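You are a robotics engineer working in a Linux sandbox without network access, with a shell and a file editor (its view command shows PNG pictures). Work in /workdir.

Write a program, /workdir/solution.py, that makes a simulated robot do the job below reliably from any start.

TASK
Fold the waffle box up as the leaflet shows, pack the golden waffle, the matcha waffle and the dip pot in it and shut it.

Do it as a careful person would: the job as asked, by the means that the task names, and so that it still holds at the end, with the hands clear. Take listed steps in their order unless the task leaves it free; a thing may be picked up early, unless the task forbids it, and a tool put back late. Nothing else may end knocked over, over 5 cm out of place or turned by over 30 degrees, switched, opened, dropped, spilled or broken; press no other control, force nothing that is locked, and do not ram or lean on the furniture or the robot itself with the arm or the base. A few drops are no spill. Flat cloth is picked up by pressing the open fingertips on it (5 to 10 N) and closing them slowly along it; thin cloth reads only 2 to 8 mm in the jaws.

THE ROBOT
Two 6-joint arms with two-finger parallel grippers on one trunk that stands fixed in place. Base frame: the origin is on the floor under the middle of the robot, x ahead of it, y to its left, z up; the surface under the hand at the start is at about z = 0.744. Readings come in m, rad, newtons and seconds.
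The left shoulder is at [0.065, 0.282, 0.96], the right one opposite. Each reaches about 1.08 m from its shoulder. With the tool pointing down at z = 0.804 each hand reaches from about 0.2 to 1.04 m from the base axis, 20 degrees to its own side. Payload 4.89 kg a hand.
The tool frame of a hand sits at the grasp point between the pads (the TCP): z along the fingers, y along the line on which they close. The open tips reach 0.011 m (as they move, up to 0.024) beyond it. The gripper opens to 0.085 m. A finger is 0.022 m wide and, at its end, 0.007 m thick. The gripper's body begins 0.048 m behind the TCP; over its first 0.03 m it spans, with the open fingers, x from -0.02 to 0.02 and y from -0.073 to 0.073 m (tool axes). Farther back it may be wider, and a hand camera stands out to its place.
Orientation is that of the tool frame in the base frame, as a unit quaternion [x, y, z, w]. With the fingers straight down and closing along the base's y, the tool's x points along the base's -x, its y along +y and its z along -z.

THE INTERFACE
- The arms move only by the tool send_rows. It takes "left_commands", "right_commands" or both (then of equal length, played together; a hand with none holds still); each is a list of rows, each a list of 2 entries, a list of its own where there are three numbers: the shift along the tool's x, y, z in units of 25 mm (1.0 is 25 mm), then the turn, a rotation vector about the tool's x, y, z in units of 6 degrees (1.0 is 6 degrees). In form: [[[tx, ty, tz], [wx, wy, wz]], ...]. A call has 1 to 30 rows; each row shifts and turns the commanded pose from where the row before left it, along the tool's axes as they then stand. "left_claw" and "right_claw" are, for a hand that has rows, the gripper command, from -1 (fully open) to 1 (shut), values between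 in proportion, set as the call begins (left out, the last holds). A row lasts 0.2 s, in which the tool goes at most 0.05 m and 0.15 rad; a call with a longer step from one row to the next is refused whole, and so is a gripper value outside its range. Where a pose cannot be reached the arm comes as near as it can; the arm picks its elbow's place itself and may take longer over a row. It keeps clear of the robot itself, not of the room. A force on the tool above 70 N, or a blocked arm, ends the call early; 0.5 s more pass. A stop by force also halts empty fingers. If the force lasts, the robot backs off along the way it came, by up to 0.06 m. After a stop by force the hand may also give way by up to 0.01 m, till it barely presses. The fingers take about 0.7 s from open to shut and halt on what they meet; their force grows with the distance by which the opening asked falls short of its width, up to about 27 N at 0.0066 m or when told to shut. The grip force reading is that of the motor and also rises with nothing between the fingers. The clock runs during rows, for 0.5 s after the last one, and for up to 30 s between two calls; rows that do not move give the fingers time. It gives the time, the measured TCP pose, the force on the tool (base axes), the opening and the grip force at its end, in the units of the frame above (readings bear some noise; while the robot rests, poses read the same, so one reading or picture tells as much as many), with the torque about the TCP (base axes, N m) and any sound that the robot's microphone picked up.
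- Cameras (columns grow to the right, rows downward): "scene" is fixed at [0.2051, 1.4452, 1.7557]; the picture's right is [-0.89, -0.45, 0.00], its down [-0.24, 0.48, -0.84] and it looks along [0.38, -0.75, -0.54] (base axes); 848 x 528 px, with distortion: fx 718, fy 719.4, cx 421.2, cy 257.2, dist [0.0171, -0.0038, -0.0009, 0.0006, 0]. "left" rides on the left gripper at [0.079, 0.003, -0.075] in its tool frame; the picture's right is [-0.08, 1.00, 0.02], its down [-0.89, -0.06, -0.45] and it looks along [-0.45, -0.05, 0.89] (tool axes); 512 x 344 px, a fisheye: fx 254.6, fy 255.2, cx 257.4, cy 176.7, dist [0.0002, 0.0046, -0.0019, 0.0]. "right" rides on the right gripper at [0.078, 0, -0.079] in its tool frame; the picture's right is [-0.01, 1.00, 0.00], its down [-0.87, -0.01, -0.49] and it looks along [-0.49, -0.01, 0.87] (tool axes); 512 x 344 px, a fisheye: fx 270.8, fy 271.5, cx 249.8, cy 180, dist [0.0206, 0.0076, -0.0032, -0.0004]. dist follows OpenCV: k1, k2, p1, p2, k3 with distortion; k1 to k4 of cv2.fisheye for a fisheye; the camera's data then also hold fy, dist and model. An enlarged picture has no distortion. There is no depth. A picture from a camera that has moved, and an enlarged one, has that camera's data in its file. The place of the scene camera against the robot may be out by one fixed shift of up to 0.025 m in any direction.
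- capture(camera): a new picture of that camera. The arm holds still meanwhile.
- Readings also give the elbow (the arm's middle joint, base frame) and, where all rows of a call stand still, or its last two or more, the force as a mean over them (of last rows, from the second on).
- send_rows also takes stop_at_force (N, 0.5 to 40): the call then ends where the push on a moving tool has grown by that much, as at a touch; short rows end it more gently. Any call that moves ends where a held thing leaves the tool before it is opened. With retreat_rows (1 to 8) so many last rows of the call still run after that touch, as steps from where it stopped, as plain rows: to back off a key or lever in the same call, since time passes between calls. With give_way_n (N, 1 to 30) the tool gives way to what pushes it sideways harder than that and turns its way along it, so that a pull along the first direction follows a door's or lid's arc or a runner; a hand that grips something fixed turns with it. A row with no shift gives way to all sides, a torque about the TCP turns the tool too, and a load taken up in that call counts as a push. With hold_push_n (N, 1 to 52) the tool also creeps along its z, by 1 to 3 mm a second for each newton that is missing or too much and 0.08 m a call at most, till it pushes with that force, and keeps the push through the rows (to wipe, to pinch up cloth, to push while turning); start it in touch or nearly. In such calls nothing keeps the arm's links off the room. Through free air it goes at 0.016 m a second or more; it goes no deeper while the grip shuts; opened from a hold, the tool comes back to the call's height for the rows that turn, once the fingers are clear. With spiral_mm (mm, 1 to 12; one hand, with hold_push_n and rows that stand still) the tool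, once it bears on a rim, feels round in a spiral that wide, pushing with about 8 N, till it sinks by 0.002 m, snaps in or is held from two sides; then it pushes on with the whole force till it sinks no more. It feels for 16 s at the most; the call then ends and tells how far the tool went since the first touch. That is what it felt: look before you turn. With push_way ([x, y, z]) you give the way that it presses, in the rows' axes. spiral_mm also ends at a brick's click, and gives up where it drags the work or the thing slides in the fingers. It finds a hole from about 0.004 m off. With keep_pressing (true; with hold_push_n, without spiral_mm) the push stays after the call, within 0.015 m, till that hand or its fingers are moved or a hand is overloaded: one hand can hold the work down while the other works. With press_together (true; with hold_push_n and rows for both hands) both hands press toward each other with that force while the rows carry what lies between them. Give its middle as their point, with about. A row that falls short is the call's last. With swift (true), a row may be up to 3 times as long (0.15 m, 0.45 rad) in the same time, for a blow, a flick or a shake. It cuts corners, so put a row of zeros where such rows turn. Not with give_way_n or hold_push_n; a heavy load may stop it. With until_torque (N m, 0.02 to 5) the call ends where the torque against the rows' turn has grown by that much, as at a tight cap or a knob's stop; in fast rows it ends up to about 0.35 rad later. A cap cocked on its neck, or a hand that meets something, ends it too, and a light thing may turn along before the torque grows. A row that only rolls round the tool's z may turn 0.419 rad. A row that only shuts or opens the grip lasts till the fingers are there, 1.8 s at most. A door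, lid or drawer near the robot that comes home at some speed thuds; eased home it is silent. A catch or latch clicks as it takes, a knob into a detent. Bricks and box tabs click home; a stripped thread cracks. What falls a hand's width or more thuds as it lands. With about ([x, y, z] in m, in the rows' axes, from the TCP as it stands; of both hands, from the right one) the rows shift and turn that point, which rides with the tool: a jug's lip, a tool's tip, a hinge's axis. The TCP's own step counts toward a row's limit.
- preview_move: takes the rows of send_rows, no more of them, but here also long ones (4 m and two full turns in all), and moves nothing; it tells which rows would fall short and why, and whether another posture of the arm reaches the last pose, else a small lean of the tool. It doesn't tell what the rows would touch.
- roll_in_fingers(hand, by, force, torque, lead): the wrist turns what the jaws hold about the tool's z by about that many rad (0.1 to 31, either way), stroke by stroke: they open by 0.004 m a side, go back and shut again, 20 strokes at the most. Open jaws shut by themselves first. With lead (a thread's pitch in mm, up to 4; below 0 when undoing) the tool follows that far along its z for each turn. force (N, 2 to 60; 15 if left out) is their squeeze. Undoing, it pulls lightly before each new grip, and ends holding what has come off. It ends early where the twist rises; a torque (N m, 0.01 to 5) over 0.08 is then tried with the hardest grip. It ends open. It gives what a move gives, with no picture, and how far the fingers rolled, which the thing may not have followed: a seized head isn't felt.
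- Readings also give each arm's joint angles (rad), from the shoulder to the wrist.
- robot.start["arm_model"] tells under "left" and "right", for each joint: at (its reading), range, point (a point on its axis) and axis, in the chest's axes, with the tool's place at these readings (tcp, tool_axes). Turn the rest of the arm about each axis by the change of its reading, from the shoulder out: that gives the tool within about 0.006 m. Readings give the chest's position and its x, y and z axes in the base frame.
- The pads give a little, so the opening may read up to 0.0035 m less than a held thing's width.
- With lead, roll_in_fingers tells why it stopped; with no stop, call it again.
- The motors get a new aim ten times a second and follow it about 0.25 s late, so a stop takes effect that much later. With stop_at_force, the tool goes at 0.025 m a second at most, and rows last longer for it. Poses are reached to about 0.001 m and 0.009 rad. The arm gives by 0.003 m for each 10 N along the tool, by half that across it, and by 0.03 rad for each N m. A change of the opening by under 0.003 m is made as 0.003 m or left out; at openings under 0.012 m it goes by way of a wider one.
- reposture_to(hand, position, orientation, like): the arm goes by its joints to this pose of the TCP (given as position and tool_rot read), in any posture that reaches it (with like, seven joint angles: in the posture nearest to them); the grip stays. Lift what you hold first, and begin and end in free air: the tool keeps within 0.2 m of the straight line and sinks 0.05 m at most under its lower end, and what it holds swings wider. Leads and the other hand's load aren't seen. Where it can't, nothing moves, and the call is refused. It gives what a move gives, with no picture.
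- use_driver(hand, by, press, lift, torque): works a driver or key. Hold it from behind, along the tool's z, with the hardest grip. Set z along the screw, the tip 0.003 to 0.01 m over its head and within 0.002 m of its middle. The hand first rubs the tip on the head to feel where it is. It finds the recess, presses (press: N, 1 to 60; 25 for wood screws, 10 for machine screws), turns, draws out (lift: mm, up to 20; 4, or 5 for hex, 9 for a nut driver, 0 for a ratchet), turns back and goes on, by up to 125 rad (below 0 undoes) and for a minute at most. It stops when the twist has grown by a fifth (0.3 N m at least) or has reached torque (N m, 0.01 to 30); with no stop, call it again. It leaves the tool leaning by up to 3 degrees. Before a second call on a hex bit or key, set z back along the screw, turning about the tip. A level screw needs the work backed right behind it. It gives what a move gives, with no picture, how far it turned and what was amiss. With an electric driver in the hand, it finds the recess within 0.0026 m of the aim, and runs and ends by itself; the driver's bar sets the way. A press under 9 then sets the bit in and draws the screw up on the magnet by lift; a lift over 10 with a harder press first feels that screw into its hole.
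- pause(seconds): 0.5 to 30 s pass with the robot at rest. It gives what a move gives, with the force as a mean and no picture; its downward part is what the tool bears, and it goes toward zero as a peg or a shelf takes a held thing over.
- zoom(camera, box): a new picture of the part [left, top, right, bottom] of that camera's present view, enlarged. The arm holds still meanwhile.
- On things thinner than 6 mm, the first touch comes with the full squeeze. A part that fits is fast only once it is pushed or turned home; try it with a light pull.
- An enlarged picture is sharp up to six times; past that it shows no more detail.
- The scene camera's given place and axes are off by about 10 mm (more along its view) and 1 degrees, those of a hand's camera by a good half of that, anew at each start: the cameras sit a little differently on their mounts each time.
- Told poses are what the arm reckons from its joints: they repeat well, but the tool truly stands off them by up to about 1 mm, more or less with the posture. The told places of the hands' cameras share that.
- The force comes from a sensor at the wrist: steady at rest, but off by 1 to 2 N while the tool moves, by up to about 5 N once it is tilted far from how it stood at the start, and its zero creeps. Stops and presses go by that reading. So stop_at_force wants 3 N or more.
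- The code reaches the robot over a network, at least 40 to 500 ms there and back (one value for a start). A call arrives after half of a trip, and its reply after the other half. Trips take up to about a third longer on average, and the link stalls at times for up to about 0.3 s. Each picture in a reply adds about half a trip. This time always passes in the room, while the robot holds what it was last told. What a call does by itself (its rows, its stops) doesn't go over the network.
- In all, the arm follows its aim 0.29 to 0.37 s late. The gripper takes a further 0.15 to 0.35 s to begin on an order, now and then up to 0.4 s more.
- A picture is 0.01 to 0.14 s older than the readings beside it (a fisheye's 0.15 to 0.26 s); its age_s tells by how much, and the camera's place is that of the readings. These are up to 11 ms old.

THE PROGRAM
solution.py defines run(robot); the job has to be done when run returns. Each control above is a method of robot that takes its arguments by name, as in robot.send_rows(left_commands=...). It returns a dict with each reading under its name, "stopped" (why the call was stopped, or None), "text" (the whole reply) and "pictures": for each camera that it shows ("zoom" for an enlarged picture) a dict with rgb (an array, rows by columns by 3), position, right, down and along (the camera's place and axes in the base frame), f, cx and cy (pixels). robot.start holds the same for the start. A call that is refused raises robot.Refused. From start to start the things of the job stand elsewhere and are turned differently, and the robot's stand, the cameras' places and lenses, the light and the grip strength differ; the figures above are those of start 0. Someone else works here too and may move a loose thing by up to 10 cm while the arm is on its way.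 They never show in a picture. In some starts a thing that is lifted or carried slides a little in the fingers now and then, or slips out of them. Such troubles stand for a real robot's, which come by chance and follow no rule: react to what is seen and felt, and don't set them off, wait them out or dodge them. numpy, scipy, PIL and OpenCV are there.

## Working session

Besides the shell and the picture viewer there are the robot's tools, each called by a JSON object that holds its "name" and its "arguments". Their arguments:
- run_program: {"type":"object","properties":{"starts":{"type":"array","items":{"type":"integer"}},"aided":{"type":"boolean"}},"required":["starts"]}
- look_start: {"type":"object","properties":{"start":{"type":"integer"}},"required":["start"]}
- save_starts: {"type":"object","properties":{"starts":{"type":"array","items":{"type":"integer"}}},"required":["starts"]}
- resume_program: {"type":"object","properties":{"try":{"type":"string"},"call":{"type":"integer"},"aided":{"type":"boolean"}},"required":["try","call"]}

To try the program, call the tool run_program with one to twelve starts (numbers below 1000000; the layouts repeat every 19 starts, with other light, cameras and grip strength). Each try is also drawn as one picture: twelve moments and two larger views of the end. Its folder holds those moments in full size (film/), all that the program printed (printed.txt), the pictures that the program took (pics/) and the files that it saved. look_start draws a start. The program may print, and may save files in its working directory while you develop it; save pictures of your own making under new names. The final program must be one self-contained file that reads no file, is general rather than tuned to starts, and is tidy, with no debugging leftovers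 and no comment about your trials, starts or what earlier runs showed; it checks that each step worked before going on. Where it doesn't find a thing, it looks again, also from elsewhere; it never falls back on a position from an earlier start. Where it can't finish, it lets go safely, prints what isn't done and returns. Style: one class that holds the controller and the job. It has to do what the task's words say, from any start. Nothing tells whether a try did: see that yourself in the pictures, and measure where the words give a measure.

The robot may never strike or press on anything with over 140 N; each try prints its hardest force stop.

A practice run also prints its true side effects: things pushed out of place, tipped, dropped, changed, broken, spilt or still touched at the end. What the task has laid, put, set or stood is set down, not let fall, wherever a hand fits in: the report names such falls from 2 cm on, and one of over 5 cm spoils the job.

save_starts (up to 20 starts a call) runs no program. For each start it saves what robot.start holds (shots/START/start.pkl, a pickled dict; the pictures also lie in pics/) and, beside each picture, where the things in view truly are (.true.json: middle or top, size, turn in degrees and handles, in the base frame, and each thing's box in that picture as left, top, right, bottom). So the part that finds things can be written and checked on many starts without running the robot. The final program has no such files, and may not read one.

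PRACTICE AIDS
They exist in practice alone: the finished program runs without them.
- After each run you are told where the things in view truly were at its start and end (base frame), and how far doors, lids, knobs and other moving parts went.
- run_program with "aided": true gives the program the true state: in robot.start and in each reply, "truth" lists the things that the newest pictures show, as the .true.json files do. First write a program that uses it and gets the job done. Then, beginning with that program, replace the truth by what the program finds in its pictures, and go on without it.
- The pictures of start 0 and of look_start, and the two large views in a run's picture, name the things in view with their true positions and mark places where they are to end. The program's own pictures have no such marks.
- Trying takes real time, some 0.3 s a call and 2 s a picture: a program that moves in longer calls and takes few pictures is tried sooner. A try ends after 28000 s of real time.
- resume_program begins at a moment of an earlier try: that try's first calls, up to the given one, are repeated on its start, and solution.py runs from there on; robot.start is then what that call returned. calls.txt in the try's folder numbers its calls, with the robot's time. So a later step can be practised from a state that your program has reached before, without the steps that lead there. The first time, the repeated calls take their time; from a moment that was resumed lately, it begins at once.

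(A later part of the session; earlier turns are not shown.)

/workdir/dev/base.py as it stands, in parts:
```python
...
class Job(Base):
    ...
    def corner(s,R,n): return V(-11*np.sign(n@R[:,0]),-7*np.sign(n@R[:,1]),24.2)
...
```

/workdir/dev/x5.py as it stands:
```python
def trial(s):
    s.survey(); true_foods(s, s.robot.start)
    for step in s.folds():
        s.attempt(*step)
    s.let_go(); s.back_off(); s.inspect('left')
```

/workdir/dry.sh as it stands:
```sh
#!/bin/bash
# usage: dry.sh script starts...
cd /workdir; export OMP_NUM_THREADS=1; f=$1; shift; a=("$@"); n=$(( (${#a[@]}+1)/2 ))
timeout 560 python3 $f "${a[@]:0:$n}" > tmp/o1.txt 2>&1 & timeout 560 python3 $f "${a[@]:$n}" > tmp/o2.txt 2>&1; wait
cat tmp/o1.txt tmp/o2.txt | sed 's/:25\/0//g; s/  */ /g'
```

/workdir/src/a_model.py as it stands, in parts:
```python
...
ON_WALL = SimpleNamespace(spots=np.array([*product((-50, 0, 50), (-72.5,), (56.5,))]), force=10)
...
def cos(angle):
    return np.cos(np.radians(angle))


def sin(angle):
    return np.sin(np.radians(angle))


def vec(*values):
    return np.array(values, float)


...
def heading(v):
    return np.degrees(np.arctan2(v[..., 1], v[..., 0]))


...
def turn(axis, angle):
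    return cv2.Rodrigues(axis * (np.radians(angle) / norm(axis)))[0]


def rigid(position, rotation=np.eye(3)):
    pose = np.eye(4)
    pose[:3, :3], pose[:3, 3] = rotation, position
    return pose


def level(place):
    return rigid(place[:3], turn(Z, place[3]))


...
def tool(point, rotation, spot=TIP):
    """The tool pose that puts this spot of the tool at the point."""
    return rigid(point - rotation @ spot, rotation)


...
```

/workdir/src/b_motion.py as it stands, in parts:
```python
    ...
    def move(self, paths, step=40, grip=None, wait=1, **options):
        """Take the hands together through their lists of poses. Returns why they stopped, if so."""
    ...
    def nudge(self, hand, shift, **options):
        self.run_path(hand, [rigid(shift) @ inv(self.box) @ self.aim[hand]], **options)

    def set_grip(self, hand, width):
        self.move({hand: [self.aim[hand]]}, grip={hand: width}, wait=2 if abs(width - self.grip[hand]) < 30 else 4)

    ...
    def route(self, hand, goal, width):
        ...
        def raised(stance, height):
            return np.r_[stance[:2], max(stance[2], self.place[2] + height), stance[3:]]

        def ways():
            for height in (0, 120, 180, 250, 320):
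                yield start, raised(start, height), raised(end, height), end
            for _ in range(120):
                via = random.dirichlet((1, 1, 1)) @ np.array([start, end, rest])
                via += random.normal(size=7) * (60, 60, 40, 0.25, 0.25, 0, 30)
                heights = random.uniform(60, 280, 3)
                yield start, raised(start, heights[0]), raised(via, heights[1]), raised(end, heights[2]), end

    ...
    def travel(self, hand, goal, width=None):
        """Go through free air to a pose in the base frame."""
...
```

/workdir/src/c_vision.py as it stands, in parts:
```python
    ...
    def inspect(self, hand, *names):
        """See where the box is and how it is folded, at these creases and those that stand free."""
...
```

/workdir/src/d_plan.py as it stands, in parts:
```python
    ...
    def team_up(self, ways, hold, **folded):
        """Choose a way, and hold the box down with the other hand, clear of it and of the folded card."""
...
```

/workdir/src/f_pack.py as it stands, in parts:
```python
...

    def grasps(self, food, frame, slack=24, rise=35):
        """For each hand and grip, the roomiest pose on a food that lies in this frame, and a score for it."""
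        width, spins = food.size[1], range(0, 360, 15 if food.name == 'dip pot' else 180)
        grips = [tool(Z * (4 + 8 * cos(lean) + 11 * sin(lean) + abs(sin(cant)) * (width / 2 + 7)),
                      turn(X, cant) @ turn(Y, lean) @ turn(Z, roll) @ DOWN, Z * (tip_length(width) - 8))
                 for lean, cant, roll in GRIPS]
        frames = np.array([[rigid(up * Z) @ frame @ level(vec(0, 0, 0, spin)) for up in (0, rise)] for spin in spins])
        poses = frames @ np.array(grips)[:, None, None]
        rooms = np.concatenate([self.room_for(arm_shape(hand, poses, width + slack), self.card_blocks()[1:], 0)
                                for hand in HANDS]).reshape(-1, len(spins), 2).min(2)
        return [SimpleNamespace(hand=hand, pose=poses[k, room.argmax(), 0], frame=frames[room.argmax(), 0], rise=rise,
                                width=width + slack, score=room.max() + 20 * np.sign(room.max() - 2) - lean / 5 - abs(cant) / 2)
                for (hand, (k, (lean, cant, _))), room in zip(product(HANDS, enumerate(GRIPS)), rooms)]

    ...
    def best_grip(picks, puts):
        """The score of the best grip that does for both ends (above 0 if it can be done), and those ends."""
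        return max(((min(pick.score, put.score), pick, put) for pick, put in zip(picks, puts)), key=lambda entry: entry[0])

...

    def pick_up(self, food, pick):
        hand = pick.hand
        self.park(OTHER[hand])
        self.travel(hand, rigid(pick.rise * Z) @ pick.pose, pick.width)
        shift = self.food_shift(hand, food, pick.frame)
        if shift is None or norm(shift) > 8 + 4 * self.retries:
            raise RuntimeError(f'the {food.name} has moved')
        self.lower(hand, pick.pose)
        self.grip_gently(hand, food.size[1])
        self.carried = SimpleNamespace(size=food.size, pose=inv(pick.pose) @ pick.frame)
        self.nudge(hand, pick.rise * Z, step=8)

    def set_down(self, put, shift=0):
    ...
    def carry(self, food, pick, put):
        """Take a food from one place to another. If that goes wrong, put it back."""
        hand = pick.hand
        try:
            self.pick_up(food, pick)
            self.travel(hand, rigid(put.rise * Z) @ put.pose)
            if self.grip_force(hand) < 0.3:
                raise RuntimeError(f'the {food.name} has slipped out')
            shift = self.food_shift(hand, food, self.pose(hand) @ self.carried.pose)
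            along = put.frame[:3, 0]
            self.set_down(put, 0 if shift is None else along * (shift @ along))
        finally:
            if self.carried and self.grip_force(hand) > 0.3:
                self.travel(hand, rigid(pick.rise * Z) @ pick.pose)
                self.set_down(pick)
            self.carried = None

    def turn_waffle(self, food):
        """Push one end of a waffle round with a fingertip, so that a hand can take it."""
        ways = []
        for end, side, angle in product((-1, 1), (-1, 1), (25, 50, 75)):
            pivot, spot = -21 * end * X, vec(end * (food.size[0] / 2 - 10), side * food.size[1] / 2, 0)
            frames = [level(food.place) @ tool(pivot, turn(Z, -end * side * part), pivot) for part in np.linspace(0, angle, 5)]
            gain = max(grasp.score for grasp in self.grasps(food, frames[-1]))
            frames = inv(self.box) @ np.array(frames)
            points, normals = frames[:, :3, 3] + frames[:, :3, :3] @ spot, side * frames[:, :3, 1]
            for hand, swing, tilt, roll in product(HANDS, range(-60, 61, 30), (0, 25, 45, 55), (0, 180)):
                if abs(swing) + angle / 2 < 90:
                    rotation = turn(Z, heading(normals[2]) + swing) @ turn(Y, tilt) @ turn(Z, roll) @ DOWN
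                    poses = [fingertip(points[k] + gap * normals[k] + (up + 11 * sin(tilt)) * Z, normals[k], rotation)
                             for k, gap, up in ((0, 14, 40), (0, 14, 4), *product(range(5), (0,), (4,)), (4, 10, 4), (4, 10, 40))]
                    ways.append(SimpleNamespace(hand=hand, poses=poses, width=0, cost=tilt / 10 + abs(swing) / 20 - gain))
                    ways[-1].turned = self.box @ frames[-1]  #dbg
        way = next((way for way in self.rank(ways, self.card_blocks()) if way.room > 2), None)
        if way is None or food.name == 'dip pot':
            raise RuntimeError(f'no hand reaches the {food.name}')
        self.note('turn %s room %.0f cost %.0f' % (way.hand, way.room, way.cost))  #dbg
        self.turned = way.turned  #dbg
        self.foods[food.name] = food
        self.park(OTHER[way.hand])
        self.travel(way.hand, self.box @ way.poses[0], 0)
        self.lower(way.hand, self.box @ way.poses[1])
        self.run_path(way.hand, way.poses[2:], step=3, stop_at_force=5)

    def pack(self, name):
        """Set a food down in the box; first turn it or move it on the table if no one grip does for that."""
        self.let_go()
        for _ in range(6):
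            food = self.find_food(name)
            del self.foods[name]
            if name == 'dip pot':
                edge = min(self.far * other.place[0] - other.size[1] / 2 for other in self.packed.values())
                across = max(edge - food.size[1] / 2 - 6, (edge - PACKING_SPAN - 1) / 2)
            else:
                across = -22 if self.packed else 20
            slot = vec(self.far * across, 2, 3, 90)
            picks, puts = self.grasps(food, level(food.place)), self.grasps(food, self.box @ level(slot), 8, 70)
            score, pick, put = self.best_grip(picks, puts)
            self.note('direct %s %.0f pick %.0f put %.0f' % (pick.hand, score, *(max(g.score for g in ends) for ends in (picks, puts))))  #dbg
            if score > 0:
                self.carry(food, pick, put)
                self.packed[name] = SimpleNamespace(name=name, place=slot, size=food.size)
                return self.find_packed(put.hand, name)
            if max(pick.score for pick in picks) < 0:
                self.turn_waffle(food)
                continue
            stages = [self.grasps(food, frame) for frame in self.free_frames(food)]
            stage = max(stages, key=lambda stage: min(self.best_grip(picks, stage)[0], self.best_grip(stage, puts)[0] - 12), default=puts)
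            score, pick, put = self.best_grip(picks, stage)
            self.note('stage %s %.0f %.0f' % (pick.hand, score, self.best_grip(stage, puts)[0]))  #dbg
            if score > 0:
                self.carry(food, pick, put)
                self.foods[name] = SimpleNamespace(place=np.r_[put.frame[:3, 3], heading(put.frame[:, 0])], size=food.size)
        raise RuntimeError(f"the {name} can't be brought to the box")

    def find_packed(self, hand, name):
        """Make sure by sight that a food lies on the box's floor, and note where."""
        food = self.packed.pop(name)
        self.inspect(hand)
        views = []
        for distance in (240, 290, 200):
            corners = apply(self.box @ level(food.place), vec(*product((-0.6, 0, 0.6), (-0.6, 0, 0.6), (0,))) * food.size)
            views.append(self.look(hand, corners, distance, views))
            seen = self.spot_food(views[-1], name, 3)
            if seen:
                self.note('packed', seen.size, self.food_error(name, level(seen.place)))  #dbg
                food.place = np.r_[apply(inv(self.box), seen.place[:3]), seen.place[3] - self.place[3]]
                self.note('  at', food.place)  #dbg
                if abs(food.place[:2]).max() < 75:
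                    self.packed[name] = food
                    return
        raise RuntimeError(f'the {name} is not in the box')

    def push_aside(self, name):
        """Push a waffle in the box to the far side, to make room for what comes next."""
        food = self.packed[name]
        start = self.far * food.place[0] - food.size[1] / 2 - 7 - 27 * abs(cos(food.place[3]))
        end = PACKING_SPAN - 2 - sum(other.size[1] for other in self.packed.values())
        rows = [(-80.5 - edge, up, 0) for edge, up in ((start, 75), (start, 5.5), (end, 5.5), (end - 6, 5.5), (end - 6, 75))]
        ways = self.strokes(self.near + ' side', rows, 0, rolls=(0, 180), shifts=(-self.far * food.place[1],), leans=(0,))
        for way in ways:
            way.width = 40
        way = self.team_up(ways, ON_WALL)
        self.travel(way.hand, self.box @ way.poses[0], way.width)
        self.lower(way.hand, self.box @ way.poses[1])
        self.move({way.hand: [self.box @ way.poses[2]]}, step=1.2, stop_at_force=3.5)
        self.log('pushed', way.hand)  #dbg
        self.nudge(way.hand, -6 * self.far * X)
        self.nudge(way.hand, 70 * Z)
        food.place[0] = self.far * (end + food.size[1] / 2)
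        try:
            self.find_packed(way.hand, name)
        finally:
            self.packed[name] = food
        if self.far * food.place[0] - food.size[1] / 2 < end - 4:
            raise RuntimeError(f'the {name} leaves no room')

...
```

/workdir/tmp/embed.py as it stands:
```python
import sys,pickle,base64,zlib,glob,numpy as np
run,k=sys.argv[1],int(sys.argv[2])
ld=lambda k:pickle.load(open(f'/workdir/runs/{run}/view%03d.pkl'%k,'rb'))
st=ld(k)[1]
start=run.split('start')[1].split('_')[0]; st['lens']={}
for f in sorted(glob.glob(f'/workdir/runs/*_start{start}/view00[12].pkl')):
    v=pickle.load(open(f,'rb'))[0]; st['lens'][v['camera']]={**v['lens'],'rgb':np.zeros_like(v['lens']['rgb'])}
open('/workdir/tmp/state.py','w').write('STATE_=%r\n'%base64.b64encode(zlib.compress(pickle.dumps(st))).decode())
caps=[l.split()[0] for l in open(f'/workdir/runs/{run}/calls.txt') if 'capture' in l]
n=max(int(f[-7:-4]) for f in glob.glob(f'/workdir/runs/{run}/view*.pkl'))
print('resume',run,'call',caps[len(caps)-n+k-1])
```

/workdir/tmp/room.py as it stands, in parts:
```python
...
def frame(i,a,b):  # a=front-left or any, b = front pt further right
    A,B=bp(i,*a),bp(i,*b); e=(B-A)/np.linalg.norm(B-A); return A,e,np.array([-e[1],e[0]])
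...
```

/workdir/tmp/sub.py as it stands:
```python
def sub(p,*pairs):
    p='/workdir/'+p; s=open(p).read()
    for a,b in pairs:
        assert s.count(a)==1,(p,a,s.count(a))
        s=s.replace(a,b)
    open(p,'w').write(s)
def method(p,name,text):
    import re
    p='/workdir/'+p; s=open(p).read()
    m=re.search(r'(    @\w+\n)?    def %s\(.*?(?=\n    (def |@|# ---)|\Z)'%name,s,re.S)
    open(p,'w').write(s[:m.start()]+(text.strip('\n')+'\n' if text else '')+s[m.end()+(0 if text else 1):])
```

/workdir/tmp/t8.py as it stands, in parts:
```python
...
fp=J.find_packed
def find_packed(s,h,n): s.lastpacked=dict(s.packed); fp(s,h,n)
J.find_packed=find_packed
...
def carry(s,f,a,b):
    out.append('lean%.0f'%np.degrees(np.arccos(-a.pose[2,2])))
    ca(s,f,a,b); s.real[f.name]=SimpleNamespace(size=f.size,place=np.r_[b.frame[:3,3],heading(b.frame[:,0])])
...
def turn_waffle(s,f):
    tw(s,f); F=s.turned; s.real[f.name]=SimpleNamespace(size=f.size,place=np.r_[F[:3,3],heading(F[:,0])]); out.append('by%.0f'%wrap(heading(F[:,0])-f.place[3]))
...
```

```bash
cd /workdir && cat > tmp/e1.py <<'EOF'
exec(open('/workdir/tmp/sub.py').read())
sub('src/b_motion.py',("""                yield start, raised(start, height), raised(end, height), end
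""","""                yield start, raised(start, height), raised(end, height), end
                for aside, share in product((0, 50, 100, 150) if self.carried else (), (0.75, 0.5, 0.25)):
                    via = start + share * (end - start) + np.r_[turn(Z, self.corner[3]) @ X * aside, 0, 0, 0, 0]
                    yield start, raised(via, height), raised(end, height), end
"""))
sub('src/f_pack.py',("def grasps(self, food, frame, slack=24, rise=35):","def grasps(self, food, frame, slack=24, rise=35, off_middle=0):"),
("grips = [tool(Z * (4 + 8 * cos(lean) + 11 * sin(lean) + abs(sin(cant)) * (width / 2 + 7)),","grips = [tool(vec(off_middle, 0, 4 + 8 * cos(lean) + 11 * sin(lean) + abs(sin(cant)) * (width / 2 + 7)),"),
("def pick_up(self, food, pick):","def take_hold(self, food, pick):"),
("""        self.carried = SimpleNamespace(size=food.size, pose=inv(pick.pose) @ pick.frame)
        self.nudge(hand, pick.rise * Z, step=8)
""",""),
("""        try:
            self.pick_up(food, pick)
""","""        self.take_hold(food, pick)
        self.carried = SimpleNamespace(size=food.size, pose=inv(pick.pose) @ pick.frame)
        try:
            self.nudge(hand, pick.rise * Z, step=8)
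"""),
("(25, 50, 75)):","(25, 45, 60, 75)):"),
("            gain = max(grasp.score for grasp in self.grasps(food, frames[-1]))\n","            gain = max(grasp.score - off / 2 for off in (0, 30) for grasp in self.grasps(food, frames[-1], off_middle=off))\n"),
("        if way is None or food.name == 'dip pot':","        if way is None:"),
("        self.foods[food.name] = food\n",""),
("""    def pack(self, name):""","""    def bring_in_reach(self, food):
        \"\"\"Draw a waffle nearer by its end; if that can't be gripped either, turn it.\"\"\"
        pick = max(self.grasps(food, level(food.place), off_middle=30), key=lambda pick: pick.score)
        if pick.score < 0:
            return self.turn_waffle(food)
        draws = [rigid(turn(Z, bearing) @ vec(60, 0, 2)) for bearing in range(0, 360, 30)]
        draw = max(draws, key=lambda draw: self.best_grip(*(self.grasps(food, shift @ level(food.place), off_middle=off)
                                                            for shift, off in ((draw, 0), (draw, 30))))[0])
        self.note('draw', pick.hand, '%.0f' % pick.score, draw[:2, 3])  #dbg
        self.take_hold(food, pick)
        self.move({pick.hand: [draw @ pick.pose]}, step=3, stop_at_force=5)
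        self.set_grip(pick.hand, pick.width)
        self.nudge(pick.hand, pick.rise * Z)
        food.place[:2] += draw[:2, 3]

    def pack(self, name):"""),
("""            if max(pick.score for pick in picks) < 0:
                self.turn_waffle(food)
                continue
""","""            if max(pick.score for pick in picks) < 0 and name != 'dip pot':
                self.bring_in_reach(food)
                self.foods[name] = food
                continue
"""),
("""            if score > 0:
                self.carry(food, pick, put)
                self.foods[name] = SimpleNamespace(place=np.r_[put.frame[:3, 3], heading(put.frame[:, 0])], size=food.size)
""","""            if min(score, self.best_grip(stage, puts)[0]) < 0:
                break
            self.carry(food, pick, put)
            self.foods[name] = SimpleNamespace(place=np.r_[put.frame[:3, 3], heading(put.frame[:, 0])], size=food.size)
"""),
("""        way = self.team_up(ways, ON_WALL)
        self.travel(way.hand, self.box @ way.poses[0], way.width)
""","""        try:
            del self.packed[name]
            way = self.team_up(ways, ON_WALL)
        finally:
            self.packed[name] = food
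        self.travel(way.hand, self.box @ way.poses[0], way.width)
"""),
("""        try:
            self.find_packed(way.hand, name)
        finally:
            self.packed[name] = food
""","""        self.find_packed(way.hand, food)
"""),
("""    def find_packed(self, hand, name):""","""    def find_packed(self, hand, food):"""),
("""        food = self.packed.pop(name)
        self.inspect(hand)
        views = []
""","""        self.inspect(hand)
        name, views = food.name, []
"""),
("""                self.packed[name] = SimpleNamespace(name=name, place=slot, size=food.size)
                return self.find_packed(put.hand, name)
""","""                food.place = slot
                return self.find_packed(put.hand, food)
"""),
("""        draws = [rigid(turn(Z, bearing) @ vec(60, 0, 2)) for bearing in range(0, 360, 30)]
        draw = max(draws, key=lambda draw: self.best_grip(*(self.grasps(food, shift @ level(food.place), off_middle=off)
                                                            for shift, off in ((draw, 0), (draw, 30))))[0])
""","""        draws = [rigid(turn(Z, bearing) @ vec(60, 0, 2)) for bearing in range(0, 360, 30)]
        draw = max(draws, key=lambda draw: min(self.grasps(food, draw @ pick.frame, off_middle=30)[best].score + 15,
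                                               max(grasp.score for grasp in self.grasps(food, draw @ pick.frame))))
"""),
("""        pick = max(self.grasps(food, level(food.place), off_middle=30), key=lambda pick: pick.score)
""","""        best, pick = max(enumerate(self.grasps(food, level(food.place), off_middle=30)), key=lambda entry: entry[1].score)
"""))
sub('tmp/t8.py',("def find_packed(s,h,n): s.lastpacked=dict(s.packed); fp(s,h,n)","def find_packed(s,h,f): s.lastpacked={f.name:f}; fp(s,h,f)"))
EOF
python3 tmp/e1.py; ./build.sh dev/x5.py && ./dry.sh tmp/t8.py 0 1 2 3 4 5 6 7 8 9 10 11 12 13 14 15 16 17 18 | cut -c1-320
```

```text
0 10s sim 439 |pack R 43,43,45 lean10 h120 |push L:13/0* (25 25 279) |pack R 22,22,35 lean13 h120 |push L* |pack R h120 |shut L* L*
1 11s sim 497 |pack R 41,41,45 lean20 h276 OFF |push R:13/0* (25 25 63) |pack R 31,43,31 lean10 h250 |push R* |pack R 41,41,45 lean20 h253 |shut R:25/8* R*
2 14s sim 527 |pack R -243,-243,45 turn L:12/0 by45 L -111,-111,45 draw L 21 [-52. 30.] L 36,37,45 lean40 h243 |push L:12/0* (25 25 71) |pack R 34,43,35 lean10 h120 |push R* |pack R 26,37,45 lean30 h120 |shut L* L*
3 9s sim 447 |pack R 43,43,45 lean10 h120 |push L:15/0* (25 15 287) |pack R 14,32,27 lean41 h120 |push L* |pack R 43,43,45 lean10 h120 |shut L* L*
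4 12s sim 429 |pack R 37,37,45 lean21 h250 |push R:16/0* |pack R -59,-59,21 turn R:25/-31 by45 R 18,37,21 lean30 h250 travel R 38 lack 13.6 h63 FAIL the R arm has no free way |push FAIL 'matcha waffle' |pack R 43,43,45 lean10 h251 OFF |shut R:25/8* R*
5 16s sim 509 |pack R 41,41,45 lean20 h254 OFF |push L:14/0* (25 17 279) |pack R -111,-111,30 turn R:5/-14 by25 R 16,22,30 lean41 h208 |push L* |pack L 41,41,45 lean20 h120 |shut L* L*
6 9s sim 453 |pack R h120 |push L:13/0* (25 25 279) |pack R 29,41,30 lean10 h120 |push L* |pack R 43,43,44 lean10 h120 |shut L* L*
7 12s sim 295 |pack L h120 |push L:10/0* (25 20 63) travel R 23 lack 27.5 FAIL the R arm has no free way |pack L -38,43,-38 stage L 43 -38 FAIL the matcha waffle can't be brought to the box |push FAIL 'matcha waffle' |pack L 39,39,45 lean30 h253 |shut move by [-145.1 139.6 0. -24. ] from 15 slide L L* L*
8 15s sim 485 |pack R 37,43,45 lean21 h422 OFF |push move by [ 3.1 -120. 0. 0. ] from -40 slide L R:13/0* (25 25 71) |pack R 11,34,31 lean41 h251 travel R 40 lack 16.8 h67 FAIL the R arm has no free way |push FAIL 'matcha waffle' |pack R 37,39,45 lean40 h250 |shut move by [ -3.1 120. 0. 0. ] from -40 slide L R* R:22/0*
9 17s sim 589 |pack R -169,-169,45 turn R:20/-20 by45 R -70,27,45 stage R 27 45 lean50 h250 L h250 |push L:11/0* (25 25 71) |pack L 22,39,28 lean8 h120 |push move by [-59.1 58.7 0. -24. ] from -18 slide L L:24/0* |pack L 41,41,45 lean20 h120 |shut L* L*
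10 11s sim 487 |pack R h180 |push R:12/0* (25 13 71) |pack R 36,45,36 lean0 h180 |push R* |pack R 43,43,45 lean10 h250 |shut R* R*
11 10s sim 449 |pack L h120 |push L:12/0* (25 25 64) |pack L 40,45,40 lean0 h120 |push L* |pack R 24,33,45 lean30 h120 |shut L* L*
12 11s sim 482 |pack R h250 |push R:12/0* (25 25 279) |pack R 38,45,38 lean0 h180 |push R* |pack R 43,43,45 lean10 h250 |shut R* R*
13 9s sim 489 |pack R 26,39,45 lean30 h320 |push R:14/0* (25 25 79) |pack R 21,45,21 lean10 h277 |push R* |pack R 37,41,45 lean20 h180 |shut R* R*
14 12s sim 480 |pack R 34,37,45 lean40 h208 OFF |push L:16/0* |pack R 19,39,19 lean20 h120 |push L* |pack R 43,43,45 lean10 h120 |shut L* move by [-4.5 39.7 0. 0. ] from 7 slide L:13/4 L*
15 19s sim 504 |pack R -33,-30,45 draw R 12 [-30. 52.] R 18,37,45 lean21 h273 OFF travel R 32 lack 13.2 h67 FAIL the R arm has no free way |push FAIL 'golden waffle' |pack R 18,41,45 lean21 h253 OFF |push move by [ 14.6 -78.7 0. 0. ] from -6 slide L L:13/0* (25 25 288) |pack R 41,41,45 lean20 h371 OFF |shut move by [ 8
16 10s sim 458 |pack R 43,43,45 lean10 h120 |push L:15/0* |pack R 18,37,21 lean30 h120 |push L* |pack R 38,39,45 lean20 h120 |shut L* L*
17 12s sim 554 |pack L 43,43,45 lean10 h120 |push L:11/0* (25 25 71) |pack R 13,19,31 lean41 h273 OFF travel R 46 lack 9.2 |push L* |pack L h120 |shut L* move by [-10.4 38.6 0. 0. ] from -11 slide L:22/0 L*
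18 16s sim 563 |pack L h120 |push L:11/0* (25 25 71) |pack L -282,-282,32 turn L:17/5 by45 L -62,-62,32 draw L 16 [-60. 0.] L 26,37,32 lean40 h120 |push move by [-27. 29.5 0. -24. ] from -18 slide L L:23/0* |pack L h120 |shut L* L*
```

```bash
cd /workdir && ls && wc -l src/* && cat build.sh dry.sh resume.sh last.sh seg.sh
```

```text
__pycache__
build.sh
dev
dry.py
dry.sh
last.sh
pics
resume.sh
runs
seg.sh
sheet.py
shots
solution.py
src
start0
tmp
  315 src/a_model.py
  193 src/b_motion.py
  426 src/c_vision.py
  191 src/d_plan.py
   74 src/dbg.py
  183 src/e_fold.py
  277 src/f_pack.py
   42 src/g_run.py
 1701 total
#!/bin/bash
cd /workdir
if [ "$1" = final ]; then cat src/[a-z]_*.py | grep -v '#dbg$' > solution.py
else cat src/[a-z]_*.py src/dbg.py "$@" > solution.py; fi
python3 -m py_compile solution.py
#!/bin/bash
# usage: dry.sh script starts...
cd /workdir; export OMP_NUM_THREADS=1; f=$1; shift; a=("$@"); n=$(( (${#a[@]}+1)/2 ))
timeout 560 python3 $f "${a[@]:0:$n}" > tmp/o1.txt 2>&1 & timeout 560 python3 $f "${a[@]:$n}" > tmp/o2.txt 2>&1; wait
cat tmp/o1.txt tmp/o2.txt | sed 's/:25\/0//g; s/  */ /g'
#!/bin/bash
# usage: resume.sh run view dev/file.py ; prints the call to resume from
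cd /workdir; python3 tmp/embed.py $1 $2 && ./build.sh tmp/state.py "${@:3}"
#!/bin/bash
# usage: last.sh [grep-pattern] [run prefix]
cd /workdir; n=${2:-$(ls runs | sort -V | tail -1 | cut -d_ -f1)_}
for d in $(ls -d runs/${n}* | sort -V); do echo "== $d"; grep -v '^[0-9]* view ' $d/log.txt | grep -E "${1:-.}" | sed 's/  */ /g; s/\[ /[/g; s/ \]/]/g' | cut -c1-220; done
#!/bin/bash
# usage: seg.sh run t0 t1
awk -v a=$2 -v b=$3 '$1>=a && $1<=b' /workdir/runs/$1/log.txt | grep -v '^[0-9]* view ' | sed 's/  */ /g; s/\[ /[/g; s/ \]/]/g' | cut -c1-200
```

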